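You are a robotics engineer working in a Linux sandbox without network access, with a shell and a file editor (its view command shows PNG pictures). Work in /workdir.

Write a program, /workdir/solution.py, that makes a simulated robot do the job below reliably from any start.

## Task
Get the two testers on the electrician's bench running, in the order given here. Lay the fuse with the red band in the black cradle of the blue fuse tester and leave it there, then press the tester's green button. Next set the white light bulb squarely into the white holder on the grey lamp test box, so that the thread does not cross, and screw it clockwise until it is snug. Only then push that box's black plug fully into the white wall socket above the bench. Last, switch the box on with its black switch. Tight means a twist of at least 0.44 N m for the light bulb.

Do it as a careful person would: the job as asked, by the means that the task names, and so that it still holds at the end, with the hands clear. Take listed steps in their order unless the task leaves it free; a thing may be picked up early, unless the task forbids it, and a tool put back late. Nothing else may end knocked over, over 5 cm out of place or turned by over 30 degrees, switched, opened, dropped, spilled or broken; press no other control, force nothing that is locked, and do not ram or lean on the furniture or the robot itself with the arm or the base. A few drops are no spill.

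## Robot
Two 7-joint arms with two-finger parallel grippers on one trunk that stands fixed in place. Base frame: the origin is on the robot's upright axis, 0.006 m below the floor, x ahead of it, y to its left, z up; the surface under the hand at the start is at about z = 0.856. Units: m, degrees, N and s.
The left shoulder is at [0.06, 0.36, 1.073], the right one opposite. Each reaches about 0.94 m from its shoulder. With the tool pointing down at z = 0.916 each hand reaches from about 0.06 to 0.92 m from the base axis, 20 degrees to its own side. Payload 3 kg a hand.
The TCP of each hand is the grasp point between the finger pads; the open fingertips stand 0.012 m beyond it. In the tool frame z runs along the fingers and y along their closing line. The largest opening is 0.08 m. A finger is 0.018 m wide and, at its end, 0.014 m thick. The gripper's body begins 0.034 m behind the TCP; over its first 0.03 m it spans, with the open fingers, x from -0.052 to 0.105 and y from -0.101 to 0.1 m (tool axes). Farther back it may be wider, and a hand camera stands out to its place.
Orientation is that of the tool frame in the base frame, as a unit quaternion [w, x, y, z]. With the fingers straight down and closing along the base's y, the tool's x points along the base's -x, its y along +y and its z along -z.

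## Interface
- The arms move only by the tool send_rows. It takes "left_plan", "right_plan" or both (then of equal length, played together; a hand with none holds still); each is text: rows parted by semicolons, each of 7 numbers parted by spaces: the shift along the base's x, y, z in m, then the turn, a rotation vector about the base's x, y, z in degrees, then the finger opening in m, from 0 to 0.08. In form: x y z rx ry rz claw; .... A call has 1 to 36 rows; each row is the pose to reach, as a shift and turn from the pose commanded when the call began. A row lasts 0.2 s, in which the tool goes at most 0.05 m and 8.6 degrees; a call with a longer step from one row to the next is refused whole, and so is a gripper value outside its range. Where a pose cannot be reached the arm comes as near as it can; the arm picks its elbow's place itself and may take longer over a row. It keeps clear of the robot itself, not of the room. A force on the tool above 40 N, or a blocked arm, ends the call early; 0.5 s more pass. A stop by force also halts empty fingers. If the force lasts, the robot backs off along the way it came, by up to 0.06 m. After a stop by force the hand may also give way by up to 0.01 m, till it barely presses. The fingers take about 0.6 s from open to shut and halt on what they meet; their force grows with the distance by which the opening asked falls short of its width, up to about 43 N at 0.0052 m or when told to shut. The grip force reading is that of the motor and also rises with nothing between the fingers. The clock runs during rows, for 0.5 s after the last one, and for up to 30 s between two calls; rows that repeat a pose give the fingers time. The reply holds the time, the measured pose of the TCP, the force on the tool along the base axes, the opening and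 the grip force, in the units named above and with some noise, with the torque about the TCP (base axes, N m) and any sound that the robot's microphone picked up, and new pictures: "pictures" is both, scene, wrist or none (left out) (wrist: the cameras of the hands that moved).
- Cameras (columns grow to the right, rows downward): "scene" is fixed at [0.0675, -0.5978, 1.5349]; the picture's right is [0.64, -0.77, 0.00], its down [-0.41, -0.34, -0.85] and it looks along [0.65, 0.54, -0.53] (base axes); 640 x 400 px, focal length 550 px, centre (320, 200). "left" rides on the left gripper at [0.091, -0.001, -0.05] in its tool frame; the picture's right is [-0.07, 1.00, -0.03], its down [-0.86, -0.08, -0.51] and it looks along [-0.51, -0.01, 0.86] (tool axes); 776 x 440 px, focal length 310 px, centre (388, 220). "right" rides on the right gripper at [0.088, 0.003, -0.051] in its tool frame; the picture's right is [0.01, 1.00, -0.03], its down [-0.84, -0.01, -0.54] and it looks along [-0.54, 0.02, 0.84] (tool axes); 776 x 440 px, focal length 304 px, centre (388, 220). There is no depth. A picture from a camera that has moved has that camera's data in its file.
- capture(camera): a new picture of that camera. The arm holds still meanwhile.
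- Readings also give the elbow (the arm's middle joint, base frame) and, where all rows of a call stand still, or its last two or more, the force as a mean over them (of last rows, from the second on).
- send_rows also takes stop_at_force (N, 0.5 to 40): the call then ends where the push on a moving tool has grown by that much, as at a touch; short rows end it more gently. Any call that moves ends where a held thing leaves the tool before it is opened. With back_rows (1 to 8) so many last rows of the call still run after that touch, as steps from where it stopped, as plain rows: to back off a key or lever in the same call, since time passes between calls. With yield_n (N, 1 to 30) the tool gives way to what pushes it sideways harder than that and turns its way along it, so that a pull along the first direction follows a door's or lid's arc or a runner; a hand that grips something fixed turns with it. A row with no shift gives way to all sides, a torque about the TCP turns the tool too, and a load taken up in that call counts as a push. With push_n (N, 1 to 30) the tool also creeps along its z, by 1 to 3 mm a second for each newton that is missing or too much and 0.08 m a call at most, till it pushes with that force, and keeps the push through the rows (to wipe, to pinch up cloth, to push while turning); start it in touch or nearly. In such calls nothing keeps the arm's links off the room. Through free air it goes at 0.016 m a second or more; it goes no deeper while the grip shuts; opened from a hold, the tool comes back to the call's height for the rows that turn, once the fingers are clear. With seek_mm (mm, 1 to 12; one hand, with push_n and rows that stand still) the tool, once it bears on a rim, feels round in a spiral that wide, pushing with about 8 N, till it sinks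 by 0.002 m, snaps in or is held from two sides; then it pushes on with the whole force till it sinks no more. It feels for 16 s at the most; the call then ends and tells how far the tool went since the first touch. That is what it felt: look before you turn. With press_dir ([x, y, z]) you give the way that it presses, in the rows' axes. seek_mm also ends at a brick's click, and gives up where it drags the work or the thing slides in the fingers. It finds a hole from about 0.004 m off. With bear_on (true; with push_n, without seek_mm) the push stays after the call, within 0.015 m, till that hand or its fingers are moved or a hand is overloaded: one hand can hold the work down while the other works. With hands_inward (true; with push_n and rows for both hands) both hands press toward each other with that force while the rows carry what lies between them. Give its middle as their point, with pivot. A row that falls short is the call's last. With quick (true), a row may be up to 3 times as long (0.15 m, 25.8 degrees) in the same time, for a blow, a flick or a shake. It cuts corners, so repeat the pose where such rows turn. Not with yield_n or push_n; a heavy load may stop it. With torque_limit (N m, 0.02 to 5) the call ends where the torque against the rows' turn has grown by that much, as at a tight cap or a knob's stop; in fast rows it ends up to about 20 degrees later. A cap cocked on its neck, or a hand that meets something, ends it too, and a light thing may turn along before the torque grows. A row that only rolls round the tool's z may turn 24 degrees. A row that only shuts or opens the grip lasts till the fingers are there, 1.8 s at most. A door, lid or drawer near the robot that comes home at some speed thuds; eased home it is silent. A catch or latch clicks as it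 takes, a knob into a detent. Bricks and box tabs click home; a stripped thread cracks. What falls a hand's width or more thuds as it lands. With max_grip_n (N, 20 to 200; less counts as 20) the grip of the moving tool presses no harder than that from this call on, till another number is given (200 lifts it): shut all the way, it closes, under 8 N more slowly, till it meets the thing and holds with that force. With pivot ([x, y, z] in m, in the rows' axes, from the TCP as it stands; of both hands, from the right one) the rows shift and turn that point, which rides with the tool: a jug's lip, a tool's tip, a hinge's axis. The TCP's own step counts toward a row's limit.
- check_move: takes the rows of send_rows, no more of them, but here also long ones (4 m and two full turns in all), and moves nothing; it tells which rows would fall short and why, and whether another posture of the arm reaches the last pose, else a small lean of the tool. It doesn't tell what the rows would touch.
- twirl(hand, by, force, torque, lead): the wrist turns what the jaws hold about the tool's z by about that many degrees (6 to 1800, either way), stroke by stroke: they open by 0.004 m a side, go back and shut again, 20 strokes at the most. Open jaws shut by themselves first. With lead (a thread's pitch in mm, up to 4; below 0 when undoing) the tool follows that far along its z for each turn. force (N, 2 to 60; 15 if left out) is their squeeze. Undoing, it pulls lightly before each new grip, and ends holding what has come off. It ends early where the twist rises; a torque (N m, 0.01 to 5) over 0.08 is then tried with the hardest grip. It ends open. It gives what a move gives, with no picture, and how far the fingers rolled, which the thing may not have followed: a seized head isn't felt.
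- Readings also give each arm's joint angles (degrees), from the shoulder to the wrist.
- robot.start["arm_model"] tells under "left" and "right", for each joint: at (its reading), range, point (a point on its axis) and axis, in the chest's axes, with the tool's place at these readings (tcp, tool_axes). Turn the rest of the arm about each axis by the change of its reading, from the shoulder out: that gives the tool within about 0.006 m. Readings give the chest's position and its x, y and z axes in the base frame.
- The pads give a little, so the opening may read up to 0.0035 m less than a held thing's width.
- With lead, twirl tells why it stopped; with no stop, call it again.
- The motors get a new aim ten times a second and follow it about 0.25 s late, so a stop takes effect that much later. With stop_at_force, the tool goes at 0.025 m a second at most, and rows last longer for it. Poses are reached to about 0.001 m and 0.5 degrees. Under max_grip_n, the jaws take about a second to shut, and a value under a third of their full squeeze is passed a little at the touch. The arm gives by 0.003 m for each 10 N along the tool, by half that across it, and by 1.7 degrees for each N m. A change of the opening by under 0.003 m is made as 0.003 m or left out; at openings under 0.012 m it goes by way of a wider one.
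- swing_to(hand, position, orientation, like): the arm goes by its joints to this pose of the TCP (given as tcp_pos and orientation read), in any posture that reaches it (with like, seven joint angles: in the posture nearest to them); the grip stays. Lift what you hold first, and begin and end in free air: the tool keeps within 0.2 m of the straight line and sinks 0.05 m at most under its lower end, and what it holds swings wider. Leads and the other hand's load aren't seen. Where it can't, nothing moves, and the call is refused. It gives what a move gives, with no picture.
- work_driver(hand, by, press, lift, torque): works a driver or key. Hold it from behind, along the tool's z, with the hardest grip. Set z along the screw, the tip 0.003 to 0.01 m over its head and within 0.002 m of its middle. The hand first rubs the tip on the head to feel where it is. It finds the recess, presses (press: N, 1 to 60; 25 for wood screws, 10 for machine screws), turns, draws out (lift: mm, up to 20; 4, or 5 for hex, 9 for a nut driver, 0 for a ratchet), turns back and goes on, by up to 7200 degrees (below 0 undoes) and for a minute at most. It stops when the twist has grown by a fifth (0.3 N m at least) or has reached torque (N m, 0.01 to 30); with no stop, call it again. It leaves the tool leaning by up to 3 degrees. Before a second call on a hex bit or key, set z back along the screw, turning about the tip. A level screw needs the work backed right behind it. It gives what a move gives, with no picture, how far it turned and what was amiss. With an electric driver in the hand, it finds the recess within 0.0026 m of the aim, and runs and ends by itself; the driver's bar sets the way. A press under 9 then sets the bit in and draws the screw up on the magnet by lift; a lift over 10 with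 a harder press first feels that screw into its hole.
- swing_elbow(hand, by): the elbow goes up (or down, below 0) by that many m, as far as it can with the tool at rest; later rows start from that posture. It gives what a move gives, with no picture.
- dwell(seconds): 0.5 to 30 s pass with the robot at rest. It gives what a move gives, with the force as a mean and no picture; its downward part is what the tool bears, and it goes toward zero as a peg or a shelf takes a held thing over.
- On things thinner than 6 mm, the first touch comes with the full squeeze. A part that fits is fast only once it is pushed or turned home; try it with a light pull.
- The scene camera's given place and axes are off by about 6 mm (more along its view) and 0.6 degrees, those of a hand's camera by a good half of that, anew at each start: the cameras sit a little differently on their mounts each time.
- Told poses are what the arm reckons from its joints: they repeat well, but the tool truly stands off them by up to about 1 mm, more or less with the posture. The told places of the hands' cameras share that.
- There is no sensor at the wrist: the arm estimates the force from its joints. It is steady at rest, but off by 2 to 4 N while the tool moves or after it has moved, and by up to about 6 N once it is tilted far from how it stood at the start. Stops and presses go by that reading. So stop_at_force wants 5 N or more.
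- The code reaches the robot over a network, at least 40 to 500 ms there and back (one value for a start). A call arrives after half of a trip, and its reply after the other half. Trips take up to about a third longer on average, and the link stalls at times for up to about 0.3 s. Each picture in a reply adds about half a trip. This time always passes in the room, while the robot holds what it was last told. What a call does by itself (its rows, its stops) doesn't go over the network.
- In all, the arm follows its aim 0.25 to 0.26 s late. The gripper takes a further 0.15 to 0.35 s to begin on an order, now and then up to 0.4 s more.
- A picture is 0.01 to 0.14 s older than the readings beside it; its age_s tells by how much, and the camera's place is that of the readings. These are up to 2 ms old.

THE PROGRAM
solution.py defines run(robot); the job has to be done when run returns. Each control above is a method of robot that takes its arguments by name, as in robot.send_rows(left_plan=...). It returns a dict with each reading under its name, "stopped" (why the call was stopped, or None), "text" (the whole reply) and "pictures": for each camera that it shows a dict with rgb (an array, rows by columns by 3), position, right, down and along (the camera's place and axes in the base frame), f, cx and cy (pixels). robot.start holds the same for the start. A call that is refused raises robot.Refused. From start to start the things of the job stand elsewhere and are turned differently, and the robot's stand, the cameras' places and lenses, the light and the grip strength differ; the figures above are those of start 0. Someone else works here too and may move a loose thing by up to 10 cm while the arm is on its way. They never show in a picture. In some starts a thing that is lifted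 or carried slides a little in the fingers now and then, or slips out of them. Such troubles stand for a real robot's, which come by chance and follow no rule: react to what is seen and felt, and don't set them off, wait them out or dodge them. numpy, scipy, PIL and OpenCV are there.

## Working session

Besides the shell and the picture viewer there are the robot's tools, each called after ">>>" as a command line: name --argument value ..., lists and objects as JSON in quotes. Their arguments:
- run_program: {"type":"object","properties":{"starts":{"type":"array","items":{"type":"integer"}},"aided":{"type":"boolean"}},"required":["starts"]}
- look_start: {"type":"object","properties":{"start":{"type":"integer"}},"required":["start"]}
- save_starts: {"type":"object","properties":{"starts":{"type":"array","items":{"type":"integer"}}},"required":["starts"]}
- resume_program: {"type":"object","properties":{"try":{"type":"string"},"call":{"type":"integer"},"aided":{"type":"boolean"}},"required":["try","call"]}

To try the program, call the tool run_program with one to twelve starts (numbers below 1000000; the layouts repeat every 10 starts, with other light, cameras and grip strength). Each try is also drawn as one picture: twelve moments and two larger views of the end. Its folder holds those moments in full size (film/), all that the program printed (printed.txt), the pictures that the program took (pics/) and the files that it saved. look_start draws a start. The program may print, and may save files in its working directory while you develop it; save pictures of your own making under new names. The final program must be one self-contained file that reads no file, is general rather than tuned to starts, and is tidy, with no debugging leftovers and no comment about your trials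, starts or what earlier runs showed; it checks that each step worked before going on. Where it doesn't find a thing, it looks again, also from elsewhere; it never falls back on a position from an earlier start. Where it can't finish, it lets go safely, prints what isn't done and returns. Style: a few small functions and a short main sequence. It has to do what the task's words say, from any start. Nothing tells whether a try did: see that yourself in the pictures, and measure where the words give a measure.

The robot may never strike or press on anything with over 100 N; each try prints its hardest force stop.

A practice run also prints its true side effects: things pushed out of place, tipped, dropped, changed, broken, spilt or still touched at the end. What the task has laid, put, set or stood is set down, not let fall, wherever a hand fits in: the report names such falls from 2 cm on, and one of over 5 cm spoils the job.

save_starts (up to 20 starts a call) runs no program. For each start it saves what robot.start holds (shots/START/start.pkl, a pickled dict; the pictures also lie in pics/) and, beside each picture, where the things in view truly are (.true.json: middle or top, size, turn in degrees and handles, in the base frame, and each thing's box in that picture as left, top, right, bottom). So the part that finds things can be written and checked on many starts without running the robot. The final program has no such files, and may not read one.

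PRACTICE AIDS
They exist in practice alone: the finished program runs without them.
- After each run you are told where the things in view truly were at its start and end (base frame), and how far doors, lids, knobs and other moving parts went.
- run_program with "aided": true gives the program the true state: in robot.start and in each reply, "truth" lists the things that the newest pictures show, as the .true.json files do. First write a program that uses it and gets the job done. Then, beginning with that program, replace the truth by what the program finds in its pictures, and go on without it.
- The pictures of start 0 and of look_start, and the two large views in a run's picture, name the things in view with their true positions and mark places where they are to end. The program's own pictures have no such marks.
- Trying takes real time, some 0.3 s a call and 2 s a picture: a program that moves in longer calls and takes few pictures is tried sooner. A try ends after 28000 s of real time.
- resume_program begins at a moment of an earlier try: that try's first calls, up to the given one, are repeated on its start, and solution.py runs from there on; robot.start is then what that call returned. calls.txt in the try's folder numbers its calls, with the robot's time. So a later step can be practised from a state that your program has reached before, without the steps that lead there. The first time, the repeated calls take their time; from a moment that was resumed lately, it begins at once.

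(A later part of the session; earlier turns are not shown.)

```bash
cd /workdir && cat dev/src/d_bench.py
```

```text
# ---------------------------------------------------------------- the bench

# Blocks to keep clear of, from the bench top below the socket: x into the wall, y to the left.
FURNITURE = {
    "bench": ((-0.58, -0.35, -0.5), (0.05, 0.97, 0)),
    "back wall": ((0.04, -1, -1), (1, 2, 2)),
    "side wall": ((-2, -1.5, -1), (1, -0.39, 2)),
    "drawer cabinet": ((-0.185, 0.14, 0.35), (0.1, 0.76, 0.64)),
    "parts bin": ((-0.52, -0.265, 0), (-0.31, -0.1, 0.072)),
    "socket plates": ((-0.54, 0.015, 0), (-0.325, 0.185, 0.02)),
    "back boxes": ((-0.54, 0.22, 0), (-0.357, 0.406, 0.035)),
    "junction boxes": ((-0.16, 0.464, 0), (0.05, 0.74, 0.028)),
    "tape rolls": ((-0.205, 0.745, 0), (0.05, 0.97, 0.04)),
}
TRUNK = ((-0.3, -0.25, 0), (0.12, 0.25, 1.2))
LOOKOUTS = {"left": [(-0.35, 0.57), (-0.25, 0.4), (-0.45, 0.7)], "right": [(-0.2, 0.2), (-0.15, -0.05), (-0.25, 0.35)]}


class Bench:
    """What is known of the workplace. One arm works at it while the other one rests."""

    def __init__(self, robot):
        self.arm, self.idle = Arm(robot, "right"), Arm(robot, "left")
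        self.mishaps = Failed, robot.Refused
        self.lookouts = {side: cycle(spots) for side, spots in LOOKOUTS.items()}
        self.ground = None
        self.frames = {}
        self.margin = 0.003
        self.missed = defaultdict(list)
        self.screwed = 0

    def use(self, side):
        if self.arm.side != side:
            self.park()
            self.arm, self.idle = self.idle, self.arm
        return self.arm

    def park(self):
        self.begin([Option(0, [rest_pose(self.arm)])])

    def toward_wall(self, frame, by):
        return pose(by * self.ground[:3, 0]) @ frame

    def furniture(self, *without):
        return [(self.ground, *corners) for name, corners in FURNITURE.items() if name not in without]

    def blocks(self, *without):
        """All that the arm has to keep clear of, the given things left out."""
        limbs = self.idle.body([self.idle.joints])[0, :, :3]
        blocks = [(UPRIGHT, *TRUNK), (UPRIGHT, limbs.min(0) - 0.07, limbs.max(0) + 0.07)]
        blocks += self.furniture(*without)
        return blocks + [(frame, *MM * np.array(corners)) for thing, frame in self.frames.items()
                         if thing not in without for corners in thing.bulk]

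    def begin(self, options, *without, **demands):
        """Choose one of the options, in which the given things may be touched, and swing to its first pose."""
        option, posture = self.arm.choose(options, self.blocks(*without), **demands)
        self.swing_to(posture)
        if not self.arm.load and option.opening != self.arm.opening:
            self.arm.grip(option.opening)
        return option

    def swing_to(self, posture):
        """Swing to a posture: close to things or low over the bench only near the ends, and within the cord's reach."""
        def measure(postures):
            spheres = arm.body(postures)
            return arm.chain.forward(postures)[7], gaps(spheres, blocks).T, (spheres @ BOTTOM).min(1)

        def lack(postures, rigour):
            tools, room, height = measure(postures)
            away = rigour * length(place(tools[:, None] - ends))
            too_near = np.min(end_room.min(0) - 0.001 + 0.12 * away, 1, initial=0.03) - room
            too_low = np.min(end_height - 0.02 + 0.5 * away, 1, initial=self.ground[2, 3] + 0.15) - height
            too_far = self.cord_strain(tools @ inverse(grip), ends @ inverse(grip), rigour) if load is PLUG else 0 * height
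            return length(np.maximum(0, [*too_near, too_low / 3, too_far]).T)

        arm, (load, grip) = self.arm, self.arm.load or (None, None)
        blocks = self.blocks(load)
        ends, end_room, end_height = measure([arm.joints, posture])
        arm.swing(joint_line(arm.route(posture, lack), 0.45 if load else 0.9))

    def cord_strain(self, plugs, reached, rigour=0):
        """By how much these frames of the plug might overstretch the cord, given some that it does reach."""
        span = partial(cord_span, self.frames[BOX])
        return span(plugs) - max(CORD_LENGTH - 0.09 * rigour, *span(reached) + 0.004)

    def allows(self, plan, frames=(), margin=0.003):
        """Whether a plan could be made with this margin, if things had these other frames."""
        imagined = copy(self)
        imagined.frames, imagined.margin = self.frames | dict(frames), margin
        try:
            plan(imagined)
        except Blocked:
            return False
        return True

    def look_at(self, target, distance, pitch, count, *without):
        """Pictures of a place from different sides."""
        tools = {(side, rise, far): pose(target) @ lean(side, pitch + rise) @ stand_off(distance + far)
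                 for side, rise, far in product(range(-75, 91, 15), range(-15, 46, 15), (0, 0.05, 0.1))}
        eyes = {key: apply(tool, CAMERA) - target for key, tool in tools.items()}
        blocks, views = self.blocks(*without), []
        hidden = {key: clearance(balls(target + np.outer(np.linspace(0.25, 1, 16), eye)), blocks) < 0.02
                  for key, eye in eyes.items()}
        for _ in range(count):
            options = []
            for (side, rise, far), tool in tools.items():
                apart = min([55] + [angle(eyes[side, rise, far], place(view.camera) - target) for view in views])
                cost = abs(side + 20) / 90 + abs(rise) / 40 + 12 * far - apart / 20 + 4 * hidden[side, rise, far]
                options.append(Option(cost, [tool]))
            self.begin(options, wanted=0.04)
            views.append(self.arm.look())
        return views

    def notice(self, things, views, middle, reach):
        """Note where the pictures show these things, within reach of a place."""
        def possible(frame):
            return clearance(balls([place(frame)]), self.furniture("bench")) > 0.004

        middle = apply(inverse(self.ground), middle)[:2]
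        low, high = np.clip([middle - reach, middle + reach], (-0.55, -0.3), (-0.02, 0.92))
        for thing in things:
            known = [self.frames.pop(thing)] if thing in self.frames else []
            guesses = list(filter(possible, [*known, *thing.guesses(views, self.ground, low, high)]))
            match = guesses and thing.fit(views, guesses)
            if match and match.score() > thing.lookalike and possible(match.frame):
                self.frames[thing] = match.frame

    def survey(self, *things):
        """Look over the arm's side of the bench till these things are found."""
        for _ in LOOKOUTS[self.arm.side]:
            missing = [thing for thing in things if thing not in self.frames]
            if missing:
                middle = apply(self.ground, (*next(self.lookouts[self.arm.side]), 0.1))
                self.notice(missing, self.look_at(middle, 0.33, 0, 2), middle, 0.28)

    def locate(self, thing, pitch=0, count=2, beside=()):
        """Find a thing and measure from close by where it is, and which other things lie beside it."""
        for _ in range(3):
            self.survey(thing)
            if thing in self.frames:
                middle = place(self.frames[thing])
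                self.notice([thing, *beside], self.look_at(middle, 0.2, pitch, count, thing), middle, 0.057)
                if thing in self.frames and length(place(self.frames[thing]) - middle) < 0.04:
                    return self.frames[thing]
        raise Failed(f"the {thing.name} is nowhere to be seen")

    def confirm(self, thing, view):
        """A thing's frame as corrected by one more picture, which has to show it still there."""
        match = thing.shape.fit(self.frames[thing], [view], np.minimum(thing.slack, (2, 2, 1, 0.5, 0.5, 1)), 14)
        if match.support < 0.25:
            raise Failed(f"the {thing.name} is no longer where it was")
        return match.frame


def rest_pose(arm):
    return shift(0.34, 0.42 if arm.side == "left" else -0.42, 1.25) @ lean(0, 15)


def stand_off(distance):
    """The tool's shift from a place that its camera sees from this distance, clear of the fingers."""
    return shift(*distance * np.array([0.42, 0, -0.91]) - CAMERA)


# ---------------------------------------------------------------- carrying

def raised(frame, by):
    return shift(z=by) @ frame


def grips_from(frame, headings, pitches, opening, back=0.05, cost=0):
    """Ways to bring the fingers round a frame's origin."""
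    holds = [(frame @ lean(side, pitch), cost + abs(pitch) / 40) for side, pitch in product(headings, pitches)]
    return [Option(cost, [hold @ shift(z=-back), hold], opening, hold) for hold, cost in holds]


def with_leeway(grips, offsets=((0, 0, 0),), skews=((0, 0, 0),)):
    """Each grip's variants with the hand a little off and askew, the plainest first."""
    changes = sorted(((length(offset) / 0.008) ** 2 + length(skew) / 8, offset, skew) for offset, skew in product(offsets, skews))
    return [[Option(cost + extra, pose(offset) @ poses @ turn(*skew), opening, pose(offset) @ hold @ turn(*skew))
             for extra, offset, skew in changes] for cost, poses, opening, hold, _ in grips]


def corner_grips(side, cost):
    """Ways to take the plug across two of its corners."""
    return with_leeway(grips_from(shift(z=0.004), (side, side + 180), PITCHES, 0.074, cost=cost),
                       [(0, 0, 0), (0, 0, 0.007)], product((0, -7, 7), [0], [0]))


def end_grips(cost):
    """Ways to take the plug by its ends, beside the sleeve; the fingers come in sideways and push a cord aside."""
    for side, pitch, roll in product((0, 180), range(10, 51, 10), (0, 180)):
        beside, hold = turn(z=side) @ [shift(0.03, 0, 0.019), shift(0.016, 0, 0.007)] @ lean(0, pitch, roll)
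        yield [Option(cost + abs(pitch - 20) / 40, [beside @ shift(z=-0.045), beside, hold], 0.052, hold)]


PITCHES = range(-50, 51, 10)
FUSE_GRIPS = with_leeway(grips_from(shift(z=0.007), (0, 180), PITCHES, 0.028)
                         + grips_from(shift(z=0.007), (90, 270), PITCHES, 0.06, cost=1))
BULB_GRIPS = with_leeway(grips_from(UPRIGHT, range(0, 360, 30), range(0, 71, 10), 0.08, 0.07))
SIDE_GRIPS = with_leeway(grips_from(shift(z=0.004), (90, 270), range(-60, 61, 10), 0.05),
                         product([0], (0, -0.012, 0.012), (0, 0.007)),
                         [*product((0, -7, 7), [0], (0, -10, 10)), (-14, 0, 0), (14, 0, 0)])


@dataclass
class Errand:
    """A thing to be taken with one of the grips and brought to its place by one of the ways in."""
    thing: Thing
    grips: list
    ways: list

    def way_out(self, bench, tool, hold):
        """Lift; a plug beside the switch is then drawn past it and away, or its cord might raise the lever."""
        lifted, lever = raised(tool, 0.012), bench.frames[BOX] @ SWITCH
        sleeve, spots = apply(lifted @ inverse(hold), SLEEVE), apply(lever, [(-0.05, -0.07, 0), (-0.04, -0.11, 0)])
        if self.thing is PLUG and length(sleeve - apply(lever, (0, -0.03, 0))) < 0.1:
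            return [lifted, *(pose((spot - sleeve) * (1, 1, 0)) @ lifted for spot in spots)]
        return [lifted]

    def risk(self, bench, hold):
        """A cost for a grip that comes in along the cord, or is much like one that has missed."""
        palm, *others = place([hold, *bench.missed[self.thing]] @ shift(z=-0.05))
        along_cord = 2500 * min(0, palm[1]) ** 2 if self.thing is PLUG else 0
        return along_cord + sum(max(0, 4 - 130 * length(palm - other)) for other in others)

    def free_grips(self, bench):
        """Those variants of the grips that leave the hand more room than the plainer ones."""
        frame, blocks = bench.frames[self.thing], bench.blocks(self.thing)
        for variants in self.grips:
            widest = -1
            for grip in variants:
                gap = hand_clearance(frame @ grip.poses, grip.opening, blocks)
                if gap > max(widest + 0.001, bench.margin):
                    yield grip._replace(cost=grip.cost + self.risk(bench, grip.hold), poses=frame @ grip.poses)
                widest = max(widest, gap)
                if not -0.03 < widest < 0.015:
                    break

    def options(self, bench):
        for cost, poses, opening, hold, _ in self.free_grips(bench):
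            poses = [*poses, *self.way_out(bench, poses[-1], hold)]
            yield from (Option(cost + way.cost, poses, opening, hold, way.poses @ hold) for way in self.ways)

    def plan(self, bench):
        bench.arm.choose(self.options(bench), bench.blocks(self.thing), margin=bench.margin, patience=0)

    def plan_plainly(self, bench):
        least = min(variants[0].cost for variants in self.grips)
        replace(self, grips=[variants[:4] for variants in self.grips if variants[0].cost < least + 2]).plan(bench)

    def fetch(self, bench, once_lifted=lambda bench: None):
        """Pick the thing up and carry it."""
        arm, thing, way = bench.arm, self.thing, bench.begin(self.options(bench), self.thing)
        via, goal = bench.confirm(thing, arm.look()) @ [inverse(bench.frames[thing]) @ way.poses[1], way.hold]
        bench.missed[thing].append(way.hold)  # till it has proved to hold
        if arm.feel(goal, 9, via) and length(place(goal - arm.tool)) > 0.005:
            raise Failed(f"something is in the way of the {thing.name}")
        arm.grip(0)
        arm.load = thing, way.hold
        arm.move(*self.way_out(bench, arm.aim, way.hold), step=0.005)
        once_lifted(bench)
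        way_in = self.carry(bench)
        bench.missed[thing].pop()
        return way_in

    def carry(self, bench):
        """Swing the thing to the start of the best way in, anew if it turns in the fingers, and return that way."""
        arm = bench.arm
        check_load(arm)
        for _ in range(3):
            grip = arm.load[1]
            options = [Option(way.cost, way.poses @ grip, arm.width + 0.01) for way in self.ways]
            way = bench.begin(options, self.thing, margin=-0.002)
            check_load(arm)
            if length(difference(grip, arm.load[1])[1]) < 8:
                break
        return way.poses @ inverse(grip)


def check_load(arm):
    """See how the load sits between the fingers; return its match and the picture with it blanked out."""
    (thing, grip), view = arm.load, arm.look()
    if arm.width < 0.012:
        raise Failed(f"the {thing.name} is not in the hand")
    if thing is PLUG and arm.width < 0.0368:  # the squeeze has set it square to the pads
        skew = np.degrees(np.cross(grip[:3, 1], (np.sign(grip[0, 1]), 0, 0)))
        grip = pose(place(grip), (turn(*skew) @ grip)[:3, :3])
    match = thing.fit_in_hand(view, arm.tool, grip)
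    arm.load = thing, inverse(match.frame) @ arm.tool
    view.hide(apply(match.frame, thing.shape.samples[:, :3]))
    return match, view


def insert(bench, target, seat, short, seek=False):
    """Ease the load along its axis into a seat on the target, trying round it while it stops too short."""
    arm, seat = bench.arm, inverse(bench.frames[target]) @ seat
    for aside in [(0, 0, 0), *lathe([(0.002, 0)], 6)]:
        match, view = check_load(arm)
        if match.support < 0.22:
            raise Failed(f"the {arm.load[0].name} sits askew in the hand")
        goal = bench.confirm(target, view) @ seat @ pose(aside)
        arm.move(goal @ shift(z=0.026) @ arm.load[1], step=0.005, degrees=3)
        touched = arm.feel(goal @ shift(z=-0.0075) @ arm.load[1], 6)
        if seek:
            arm.push([arm.aim] * 2, -goal[:3, 2], 12, seek_mm=6)
            check_load(arm)
        reached = inverse(goal) @ arm.tool @ inverse(arm.load[1])
        if touched and reached[2, 3] < short and reached[2, 2] > 0.98:
            return
        arm.move(goal @ shift(z=0.028 - reached[2, 3]) @ reached @ arm.load[1], step=0.005)
    raise Failed(f"the {arm.load[0].name} does not go into the {target.name}")


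def let_go(bench):
    thing, grip = bench.arm.load
    bench.frames[thing], bench.arm.load = bench.arm.tool @ inverse(grip), None
    withdraw(bench, thing)


def withdraw(bench, *without):
    """Open the fingers a little and draw them back from what they were at."""
    arm, options = bench.arm, []
    arm.grip(min(0.08, arm.width + 0.016))
    for back, up in product((0.07, 0.05, 0.03), (0, 0.02, -0.02)):
        end = raised(arm.aim @ shift(z=-back), up)
        room = min(0.04, clearance(balls([place(end)]), bench.blocks()))
        options.append(Option(10 * abs(up) - 20 * back - 200 * room, [end], arm.width))
    try:
        way, _ = arm.choose(options, bench.blocks(*without), from_here=True, margin=-0.003, wanted=0.01)
        arm.move(*way.poses, step=0.015)
    except Blocked:
        arm.feel(arm.aim @ shift(z=-0.04), 10)


def press(bench, thing, spot, pitches, forces, sound):
    """Push with shut fingers on a spot of a thing, harder each time till the sound comes; tell whether it did."""
    arm, frame, spot = bench.arm, bench.frames[thing], raised(spot, 0.012)
    way = bench.begin(grips_from(frame @ spot, range(0, 360, 30), pitches, 0, 0.035), thing)
    frame, touch = bench.confirm(thing, arm.look()), inverse(frame) @ way.poses[1]
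    arm.move(frame @ raised(touch, 0.012), step=0.01)
    arm.sounds = ""
    for force in forces:
        if sound not in arm.sounds:
            arm.feel(frame @ raised(touch, -0.024), force)
    arm.move(frame @ raised(touch, 0.012), way.poses[0], step=0.01)
    return sound in arm.sounds


# ---------------------------------------------------------------- making way

def stood(frame, spot, more):
    """A frame set upright on a spot and turned by some more degrees."""
    return pose(spot) @ turn(z=heading(frame[:, 0]) + more)


def cord_span(box, plugs):
    """How much cord it takes from the box to frames of the plug, round the box's corner if need be."""
    x, y, z = (place(inverse(box) @ plugs @ pose(SLEEVE)) - CORD).T
    corner = np.copysign(0.08, y) * np.clip(np.minimum(-x, 0.08 - z) / 0.04, 0, 1)
    return np.abs(corner) + np.sqrt(x ** 2 + (y - corner) ** 2 + z ** 2)


def bearing(bench, plug):
    """By how many degrees a frame of the plug has to turn for its sleeve to face where the cord leaves the box."""
    return heading(apply(turn(z=90) @ inverse(plug) @ bench.frames[BOX], CORD))


def shed_the_cord(bench):
    """Turn the lifted plug to face the box, no farther from it than now, so that a cord across it slides off."""
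    arm, away, outlet = bench.arm, bearing(bench, bench.frames[PLUG]), apply(bench.frames[BOX], CORD)
    out, rest, options = place(bench.frames[PLUG]) - outlet, np.copysign(abs(away) - 80, -away), []
    for side, rise, roll in product(range(-60, 61, 20), (25, 40), range(-60, 61, 30)):
        plug = pose(outlet) @ turn(z=heading(out) + side - 90) @ turn(x=rise) @ shift(y=length(out)) @ turn(y=roll)
        options.append(Option(abs(side) / 60 + abs(roll) / 60, [plug @ turn(z=rest) @ arm.load[1]], arm.width))
    if abs(away) > 70 and arm.width > 0.039:
        with suppress(Blocked):
            way, _ = arm.choose(options, bench.blocks(PLUG), from_here=True, margin=-0.002)
            arm.move(*way.poses, step=0.01, degrees=5)


def open_places(bench, thing, reach=1, degrees=0):
    """Frames within reach of its present one in which a thing could stand freely, the handiest first."""
    frame, blocks, spheres, ends = bench.frames[thing], bench.blocks(thing, "bench"), thing.surface(), []
    spots = apply(raised(bench.ground, thing.rests[0][0]), lattice((-0.27, -0.2, 0), (-0.06, 0.8, 0), 0.03))
    for spot, more in product(spots[length(spots - place(frame)) < reach], range(-degrees, degrees + 1, 15)):
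        gap = clearance(swept(spheres, [stood(frame, spot, more)]), blocks)
        if gap > 0.015:
            ends.append((60 * length(spot - place(frame)) ** 2 + abs(more) / 60 + 0.4 / (gap + 0.02), spot, more))
    return [stood(frame, spot, more) for _, spot, more in sorted(ends, key=lambda entry: entry[0])]


def ways_down(ends):
    return [Option(rank / 4, [raised(end, 0.02), raised(end, 0.005)]) for rank, end in enumerate(ends)]


def set_down(bench):
    bench.arm.feel(raised(bench.arm.aim, -0.026), 6)
    let_go(bench)


def make_way(bench, errand, thing, grips, places):
    """While an errand is blocked, move the thing to where it is not, if possible even if the thing springs back."""
    def works(end):
        return bench.allows(errand.plan_plainly, {thing: end}, 0.008)

    def doubts(end):
        short = line([end, bench.frames[thing]], 0.01, 4)
        spares = [short[len(short) // 6], short[len(short) // 3], end @ turn(z=15), end @ turn(z=-15)]
        return sum(not works(spare) for spare in spares)

    side = bench.arm.side
    for _ in range(3):
        if bench.allows(errand.plan):
            return
        ends = sorted(islice(filter(works, places(bench)), 12), key=doubts)
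        bench.use("right")
        Errand(thing, grips, ways_down(ends)).fetch(bench)
        set_down(bench)
        bench.locate(thing, 10, 3)
        bench.use(side)


def recover(bench):
    """After a mishap, put back what the hand holds and draw it back."""
    arm = bench.arm
    if arm.load and arm.width > 0.012:
        thing = arm.load[0]
        with suppress(Blocked):
            Errand(thing, [], ways_down([bench.frames[thing], *open_places(bench, thing, 0.1, 90)])).carry(bench)
        set_down(bench)
    arm.load = None
    if arm.opening < arm.width - 0.005 or bench.frames and clearance(balls([place(arm.tool)]), bench.blocks()) < 0.03:
        withdraw(bench, FUSE, BULB, PLUG)
```

```bash
cd /workdir && cat dev/src/e_steps.py
```

```text
# ---------------------------------------------------------------- the steps

SNUG = 0.68  # N m: the twist that is asked for, and the noise of its reading on top


def find_the_bench(bench):
    """Draw both hands back, check their cameras and find the wall socket, from which the room is laid out."""
    def lookout(arm, y):
        return shift(y=y) @ rest_pose(arm) @ turn(*arm.random.uniform(-1, 1, 3) * (0, 5, 12))

    views = []
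    for arm in (bench.idle, bench.arm):
        arm.move(lookout(arm, 0))
        arm.calibrate()
    for y in (-0.12, 0.05, 0.22):
        bench.arm.move(lookout(bench.arm, y))
        views.append(bench.arm.look())
    match = SOCKET.fit(views, SOCKET.guesses(views, shift(z=0.856), (0.6, -1), (1.2, 0.2)))
    if not match:
        raise Failed("the wall socket is nowhere to be seen")
    bench.frames[SOCKET], bench.ground = match.frame, raised(match.frame, -0.17)
    bench.notice([BOX, BULB, PLUG], views, place(bench.ground), 0.6)
    bench.survey(BOX, BULB, PLUG)
    bench.ground = raised(bench.locate(SOCKET, 35, 3), -0.17)


def ways_to_cradle(tester):
    return [Option(0, [raised(tester @ CRADLE @ turn(z=end), up) for up in (0.03, 0.009)]) for end in (0, 180)]


def lay_the_fuse(bench):
    def in_cradle():
        fuse = bench.locate(FUSE, beside=(BLUE_FUSE, YELLOW_FUSE))
        return np.all(np.abs(place(inverse(bench.frames[TESTER] @ CRADLE) @ fuse)) < (0.007, 0.011, 0.006))

    arm, errand = bench.use("left"), Errand(FUSE, FUSE_GRIPS, ways_to_cradle(bench.locate(TESTER)))
    if in_cradle():
        return
    make_way(bench, errand, BULB, BULB_GRIPS, partial(open_places, thing=BULB))
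    insert(bench, TESTER, raised(errand.fetch(bench)[-1], -0.009), 0.012)
    arm.move(raised(arm.aim, 0.001))
    let_go(bench)
    if not in_cradle():
        raise Failed("the fuse does not lie in the cradle")


def press_the_button(bench):
    if not press(bench, TESTER, UPRIGHT, [0], (10, 20, 32), "click"):
        raise Failed("the button does not click")


def ways_to_holder(box):
    """Ways to lower the bulb into the holder and to turn it there by a stroke."""
    return [Option(60 / stroke, box @ HOLDER @ turn(z=side) @ [shift(z=0.03), UPRIGHT, turn(z=-stroke)])
            for side, stroke in product(range(0, 360, 30), (70, 50, 35))]


def reach_for_the_bulb(bench, ways):
    """Bring the open hand before the seated bulb; return the poses that take it through the last leg of a way."""
    options = [Option(way.cost + grip.cost, [*way.poses[-2] @ grip.poses, way.poses[-1] @ grip.hold])
               for way, (grip,) in product(ways, BULB_GRIPS)]
    return bench.begin(options, BULB).poses[1:]


def twist(arm, start, end, press):
    """Grip the bulb, press it down and turn it toward a pose till it resists; return by how many degrees."""
    arm.move(start)
    arm.grip(0)
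    arm.move(raised(start, -press))
    arm.play(line([arm.aim, raised(end, -press - 0.001)], degrees=2), torque_limit=SNUG)
    turned = length(difference(start, arm.tool)[1])
    arm.grip(0.074)
    return turned


def screw(bench, start, end):
    """Turn the bulb in strokes till it resists from the start of one. Pressing keeps the box from turning along."""
    for _ in range(20):
        turned = twist(bench.arm, start, end, 0.006 if bench.screwed else 0.001)
        bench.screwed += turned
        if turned < 7:
            break
    else:
        raise Failed("the bulb does not get snug")
    if bench.screwed < 140:
        while bench.screwed > -30:
            bench.screwed -= max(10, twist(bench.arm, end, start, -0.001))
        bench.screwed = 0
        raise Failed("the bulb's thread was crossed")


def fit_the_bulb(bench):
    arm, ways = bench.use("right"), ways_to_holder(bench.locate(BOX))
    bulb = bench.locate(BULB, 15)
    if bulb[2, 2] > 0.95:
        bench.frames[BULB] = pose(place(bulb))
    if bench.screwed:
        start, end = reach_for_the_bulb(bench, ways[:3])
    else:
        _, seat, turned = Errand(BULB, BULB_GRIPS, ways).fetch(bench)
        insert(bench, BOX, seat, 0.006)
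        bulb = bench.frames[BULB] = pose(place(arm.aim @ inverse(arm.load[1])))
        arm.load, start, end = None, arm.aim, bulb @ inverse(seat) @ turned @ inverse(bulb) @ arm.aim
    screw(bench, start, end)
    withdraw(bench, BULB)


def plug_places(bench):
    """Where the plug could stand, leaning as now or upright; first where its springy cord changes least."""
    def change(end):
        bend = length(apply((inverse(end) - inverse(plug)) @ bench.frames[BOX], CORD))
        return bend + length(place(end - plug)) / 3 + angle(end[2, :3], plug[2, :3]) / 1000

    plug, home = bench.frames[PLUG], bench.frames[SOCKET] @ PLUGGED
    tilt = inverse(stood(plug, (*plug[:2, 3], bench.ground[2, 3] + PLUG.rests[0][0]), 0)) @ plug
    ends = [end for end in open_places(bench, PLUG, 0.14, 90) if bench.cord_strain(end, (plug, home)) < 0]
    return sorted([*ends, *(end @ tilt for end in ends)], key=change)


def fetch_the_plug(bench):
    """Bring the plug before the socket, by way of a handier place if need be."""
    errand = Errand(PLUG, SIDE_GRIPS, [Option(0, bench.frames[SOCKET] @ PLUGGED @ [shift(z=0.028), shift(z=0.005)])])
    for give in (0, 0.012, -0.012):  # the box slides at a touch, so the hand may pass this much closer to the bulb
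        bulb = pose(give * bench.ground[:3, 1]) @ bench.frames[BOX] @ HOLDER
        if bench.allows(errand.plan, {BULB: bulb}):
            bench.frames[BULB] = bulb
            break
    away = bearing(bench, bench.frames[PLUG])
    clear = np.copysign(40, -away)  # these corners are clear of a cord that comes past the plug
    if abs(away) > 63 and (bench.missed[PLUG] or not bench.allows(errand.plan)):
        errand.grips = SIDE_GRIPS + corner_grips(clear, -4)
    grips = [*SIDE_GRIPS, *corner_grips(clear, 2.5), *end_grips(4), *corner_grips(-clear, 7)]
    make_way(bench, errand, PLUG, grips, plug_places)
    errand.fetch(bench, shed_the_cord)


def rock_home(arm):
    """Rock the plug on its pins under a firm push, wider each time, till it snaps in."""
    for degrees in (2.5, 4):
        if "snap" not in arm.sounds:
            pins = arm.aim @ inverse(arm.load[1]) @ shift(z=-0.02)
            tilts = [*lathe([(degrees, 0)] * 2, 12), (0, 0, 0)]
            arm.push([pins @ turn(*tilt) @ inverse(pins) @ arm.aim for tilt in tilts], -pins[:3, 2], 30)


def plug_in(bench):
    def proud():
        """By how much the plug stands out of the socket."""
        plug = inverse(bench.frames[SOCKET] @ PLUGGED) @ bench.locate(PLUG, 25, 3)
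        return plug[2, 3] if length(place(plug)) < 0.02 else np.inf

    if proud() == np.inf:
        fetch_the_plug(bench)
        bench.arm.sounds = ""
        insert(bench, SOCKET, bench.frames[SOCKET] @ PLUGGED, 0.015, seek=True)
        rock_home(bench.arm)
        let_go(bench)
    if "snap" not in bench.arm.sounds or proud() > 0.003:
        if proud() < np.inf:
            press(bench, PLUG, shift(z=0.012), (-20, 20), [38], "snap")
        if proud() > 0.003:
            raise Failed("the plug is not fully in")


def ways_to_switch(box):
    """Ways to pinch the lever and raise it by turning the hand about its pivot."""
    ways = []
    for pitch, roll, twist in product(range(15, 56, 5), (0, 180), (0, -15, 15)):
        pinch = turn(x=25) @ shift(y=-0.025) @ turn(y=twist) @ turn(x=-25) @ lean(90, pitch, roll)
        poses = [pinch @ shift(z=-0.05), *(turn(x=-up) @ pinch for up in range(0, 37, 9))]
        poses.append(shift(y=-0.04, z=0.01) @ poses[-1])
        ways.append(Option(abs(pitch - 40) / 40 + abs(twist) / 10, box @ SWITCH @ poses, 0.03))
    return ways


def plan_switching(bench):
    bench.arm.choose(ways_to_switch(bench.frames[BOX]), bench.blocks(), margin=bench.margin, patience=0)


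def ways_to_slide(bench):
    """Small moves of the bulb, and of the box with it, that free the switch; clockwise, so that it stays tight."""
    box, blocks = bench.frames[BOX], bench.blocks(BOX, BULB, "bench")
    for move, spin in product(lathe([(0.02, 0), (0.033, 0)], 10), (5, 14, 25)):
        end = box @ shift(0.04) @ pose(move) @ turn(z=-spin) @ shift(-0.04)
        if (clearance(swept(BOX.surface(), [end]), blocks) > 0.008 and cord_span(end, bench.frames[PLUG]) < CORD_LENGTH
                and bench.allows(plan_switching, {BOX: end, BULB: end @ HOLDER}, 0.008)):
            yield Option(100 * length(move) + spin / 10, [box @ HOLDER, end @ HOLDER])


def slide_the_box(bench):
    start, end = reach_for_the_bulb(bench, ways_to_slide(bench))
    bench.arm.move(start)
    bench.arm.grip(0)
    bench.arm.feel(end, 15)
    withdraw(bench, BULB)
    bench.frames[BULB] = bench.locate(BOX, 20) @ HOLDER


def switch_on(bench):
    def lit():
        bulb = place(bench.frames[BOX] @ HOLDER)
        return any(view.glows(bulb) for view in bench.look_at(bulb, 0.25, 20, 2, BULB))

    if lit():
        return
    bench.locate(BOX, 20)
    if not bench.allows(plan_switching):
        slide_the_box(bench)
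    way = bench.begin(ways_to_switch(bench.frames[BOX]))
    bench.arm.feel(way.poses[1], 8)
    bench.arm.grip(0)
    bench.arm.move(*way.poses[2:-1], step=0.003, degrees=4)
    bench.arm.grip(way.opening)
    bench.arm.move(way.poses[-1], step=0.01)
    if not lit():
        raise Failed("the bulb does not light")


def persist(step, bench, attempts=5):
    """Try a step till it works; return what went wrong last if it never does."""
    for _ in range(attempts):
        try:
            recover(bench)
            return step(bench)
        except bench.mishaps as error:
            trouble = error
    return trouble


STEPS = [find_the_bench, lay_the_fuse, press_the_button, fit_the_bulb, plug_in, switch_on]


def run(robot):
    bench = Bench(robot)
    for number, step in enumerate(STEPS):
        trouble = persist(step, bench)
        if trouble:
            print(f"Not done, as {trouble}:", ", ".join(left.__name__.replace("_", " ") for left in STEPS[number:]))
            break
    persist(Bench.park, bench)
```

```bash
cd /workdir && ls; ls tries 2>/dev/null | tail -20; cat dev/lg; cat dev/dbg.py dev/dbg2.py; cat dev/restore.py dev/x_go.py
```

```text
dev
pics
runs
shots
solution.py
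start0
#!/bin/bash
# usage: [A=from-pattern] dev/lg RUNPREFIX [grep pattern]
for d in /workdir/runs/$1*; do echo "=== ${d##*/}"; sed -n "/${A:-.}/,\$p" $d/log.txt | grep -E "${2:-^[^.]}" | sed 's/ q \[[^]]*\]//; s/send_rows //; s/  */ /g; s/lamp test //; s/stopped in row.*//; s/stop_at_//; s/, .press_dir.: [^]]*]//; s/head //g; s/ lean /\//g; s/ xz /\//g; s/\[ /[/g; s/ \]/]/g' | cut -c1-${W:-150}; done

# ---- debug hooks (development only)
import pickle, builtins, time
np.set_printoptions(precision=4,suppress=True,linewidth=200)
LOG=[]; TRUTH={}
def log(*a):
    with open('log.txt','a') as f: builtins.print(*a,file=f)
class Spy:
    def __init__(s,robot):
        s.r=robot; s.start=robot.start; s.Refused=robot.Refused; s.n=0; s.last=robot.start; s.tag=''
        s.truth(robot.start)
        if 'arm_model' not in s.start: s.start['arm_model']=pickle.load(open('/workdir/shots/0/start.pkl','rb'))['arm_model']
        for c,p in robot.start.get('pictures',{}).items(): s.keep(c,p)
    def truth(s,r):
        for t in r.get('truth') or []: TRUTH[t['name']]=t
    def keep(s,c,p):
        e=dict(p); e.update(side=c,tag=f'{s.n} {s.tag}',truth=dict(TRUTH),reply={k:v for k,v in s.last.items() if k not in('pictures','truth','text')}); LOG.append(e)
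    def __getattr__(s,name):
        def call(**kw):
            s.n+=1
            try: r=getattr(s.r,name)(**kw)
            except s.Refused as e: log(s.n,name,'REFUSED',e,kw if name!='send_rows' else ''); raise
            s.truth(r)
            if 't' in r: s.last=r
            for c,p in r.get('pictures',{}).items(): s.keep(c,p); log(f'.{s.n} picture {len(LOG)-1}')
            if 't' in r:
                side=kw.get('hand') or ('left' if 'left_plan' in kw else 'right')
                q=np.array(r[side+'_joint angles'])
                lim={k:v for k,v in kw.items() if k not in('left_plan','right_plan','hand','position','orientation','like')}
                log(('!' if r['stopped'] or r.get('heard') else '.')+str(s.n),name,side[0],'t',r['t'],r[side+'_tcp_pos'],'F',r[side+'_contact_force'],'M',r[side+'_moment'],'w',r[side+'_gripper_width'],'q',q.round().astype(int).tolist(),
                    'dq %.1f'%np.abs(q-kw['like']).max() if 'like' in kw else '',lim or '',r.get('heard',''),(r['stopped'] or '')[:130])
            return r
        return call
_run=run
def run(robot):
    global SPY
    SPY=Spy(robot); t=time.process_time()
    try: _run(SPY)
    finally:
        pickle.dump(LOG,open('log.pkl','wb')); log('cpu',round(time.process_time()-t),'pictures',len(LOG))

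# ---- more debug hooks: errors against the truth
def _true(name):
    T=TRUTH
    try:
        if name.endswith(' fuse'): t=T[name]; return np.array(t['centre']),t
        if name=='fuse tester': t=T['fuse cradle']; return apply(pose(t['top'])@turn(z=t['yaw']+90),(.085,-.046,.008)),t
        if name=='bulb': t=T['light bulb']; return np.array(t['centre']),t
        if name=='lamp test box': t=T['lamp test box']; return apply(pose(t['centre'])@turn(z=t['yaw']),(-.04,0,.0475)),t
        if name=='plug': t=T['lamp test box plug']; return np.array(t['centre']),t
        if name=='wall socket': t=T['lamp test box socket']; return apply(pose(t['centre'])@turn(z=t['yaw']+90),(-.011,0,0)),t
    except KeyError: pass
    return None,None
def _err(thing,F):
    p,t=_true(thing.name); c=apply(F,{'bulb':(0,0,-.0265),'plug':(0,0,-.0095)}.get(thing.name,(0,0,0)))
    s='yaw %.0f tilt %.1f'%(heading(F[:,0]),angle(F[:3,2],(0,0,1)))
    return f'{c.round(3)} {s}' if p is None else f'err {((c-p)*1000).round(1)} {s} (true {t["yaw"]:.0f} {t.get("tilt")})'
FITS=[]; _last=[None]
def _wrap(owner,name,after=None,before=None):
    f=owner[name] if isinstance(owner,dict) else getattr(owner,name)
    def g(*a,**k):
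        if before: before(*a,**k)
        r=f(*a,**k)
        if after: after(r,*a,**k)
        return r
    g.__name__=f.__name__; g.__doc__=f.__doc__
    if isinstance(owner,dict): owner[name]=g
    else: setattr(owner,name,g)
_G=globals()
def _m(): m=_last[0]; return 'sup %.2f ev %.0f'%(m.support,m.evidence)
def _note(kind,thing,F,n=1):
    FITS.append((kind,thing.name,F,[(len(LOG)-n+i,_cams[len(LOG)-n+i]) for i in range(n)])); log(f'#{len(FITS)-1} [{SPY.n}]',kind,thing.name,_m(),_err(thing,F))
_cams={}
def _tool(T): return 'head %.0f lean %.0f xz %.1f'%(heading(T[:,2]) if T[2,2]>-.999 else heading(-T[:,0]),angle(T[:3,2],(0,0,-1)),T[2,0])
_wrap(Arm,'picture',lambda v,a:_cams.__setitem__(len(LOG)-1,v.camera))
_wrap(Shape,'fit',lambda r,*a,**k:_last.__setitem__(0,r))
_wrap(_G,'best_of',lambda r,*a:_last.__setitem__(0,r))
_wrap(Arm,'calibrate',lambda r,a:log('# calib',a.side,_m(),(place(a.mount_error)*1000).round(1)))
_wrap(Thing,'fit',lambda r,t,v,g:_note('fit',t,r.frame,len(v)))
_confirm=Bench.confirm
def _c(b,t,v):
    try: return _confirm(b,t,v)
    finally: _note('confirm',t,_last[0].frame)
Bench.confirm=_c
_grip=[None]
def _held(r,arm):
    t,grip=arm.load[0],_grip[0]; _last[0]=r[0]
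    _note('held',t,_last[0].frame); mv,sp=difference(inverse(grip),inverse(arm.tool)@_last[0].frame); log('#    slide',(mv*1000).round(1),sp.round(1),'w',arm.width)
_wrap(_G,'check_load',_held,lambda arm:_grip.__setitem__(0,arm.load[1]))
_wrap(_G,'twist',lambda r,*a:log('# twisted %.0f'%r))
def _glow(r,v,m):
    l=v.sample(v.project(m+lathe([(0.014,-0.005),(0.014,0.012)]))[None])[0]@LIGHT; l=l[np.isfinite(l)]; log('# glows',r,len(l),'%.2f %.3f'%(l.mean(),l.std()/l.mean()))
_wrap(View,'glows',_glow)
def _chosen(r,arm,options,blocks,*a,**k):
    o=r[0]
    if len(o.poses)>1 and 'patience' not in k: log('# chose','cost %.1f'%o.cost,_tool(o.poses[1]),'->',_tool([*o.poses,*o.later][-1]),'gap',*('%.0f'%(1000*hand_clearance(line([P[0],*P]),o.opening,blocks)) for P in(o.poses,o.later) if len(P)),'open %.3f'%o.opening)
_wrap(Arm,'choose',_chosen)
for _n in ('find_the_bench','lay_the_fuse','press_the_button','fit_the_bulb','make_room_at_the_box','set_down','plug_in','switch_on'):
    if _n in _G: _wrap(_G,_n,before=lambda *a,_n=_n,**k:(log('##',_n,'call',SPY.n,'cpu %.0f'%time.process_time()),setattr(SPY,'tag',_n)))
STEPS=[_G[s.__name__] for s in STEPS]
_route=Arm.route
def _r(arm,goal,lack):
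    n=[0,1]
    def l(s,rigour): n[:]=n[0]+1,rigour; return lack(s,rigour)
    S=_route(arm,goal,l)
    if n[1]<.7: log('# route',n[0],'rigour %.2f'%n[1],len(S))
    return S
Arm.route=_r
_quiet=[0]
_wrap(Bench,'allows',lambda r,*a:(_quiet.__setitem__(0,0),log('. allows',r)),lambda *a:_quiet.__setitem__(0,1))
_wrap(Failed,'__init__',before=lambda s,*a:_quiet[0] or log('#! FAILED',*a))
_run2=run
def run(robot):
    try: _run2(robot)
    finally: pickle.dump(FITS,open('fits.pkl','wb'))

def restore(robot,runname,n):
    F=pickle.load(open(f'/workdir/runs/{runname}/fits.pkl','rb')); TH={t.name:t for t in globals().values() if isinstance(t,Thing)}; b=Bench(robot)
    L=pickle.load(open(f'/workdir/runs/{runname}/log.pkl','rb'))
    for kind,name,fr,V in F[:n+1]:
        if kind=='fit': b.frames[TH[name]]=fr
        if kind=='fit' and name=='wall socket': b.ground=raised(fr,-.17)
    k,cam=V[-1]; p=L[k]; r=p['reply']; w,x,y,z=r['right_orientation']; T=pose(r['right_tcp_pos'],Rotation.from_quat([x,y,z,w]).as_matrix())
    told=pose(p['position'],np.transpose([p[a] for a in('right','down','along')])); b.arm.mount_error=inverse(T)@cam@inverse(told)@T
    b.arm.aim=b.arm.tool
    if kind=='held': b.arm.load=TH[name],inverse(fr)@b.arm.tool; b.arm.opening=0
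    return b

def run(robot):
    b=restore(robot,RUN,FIT); b.frames[BULB]=b.frames[BOX]@HOLDER
    for s in (plug_in,switch_on):
        if persist(s,b,TRIES): break
```

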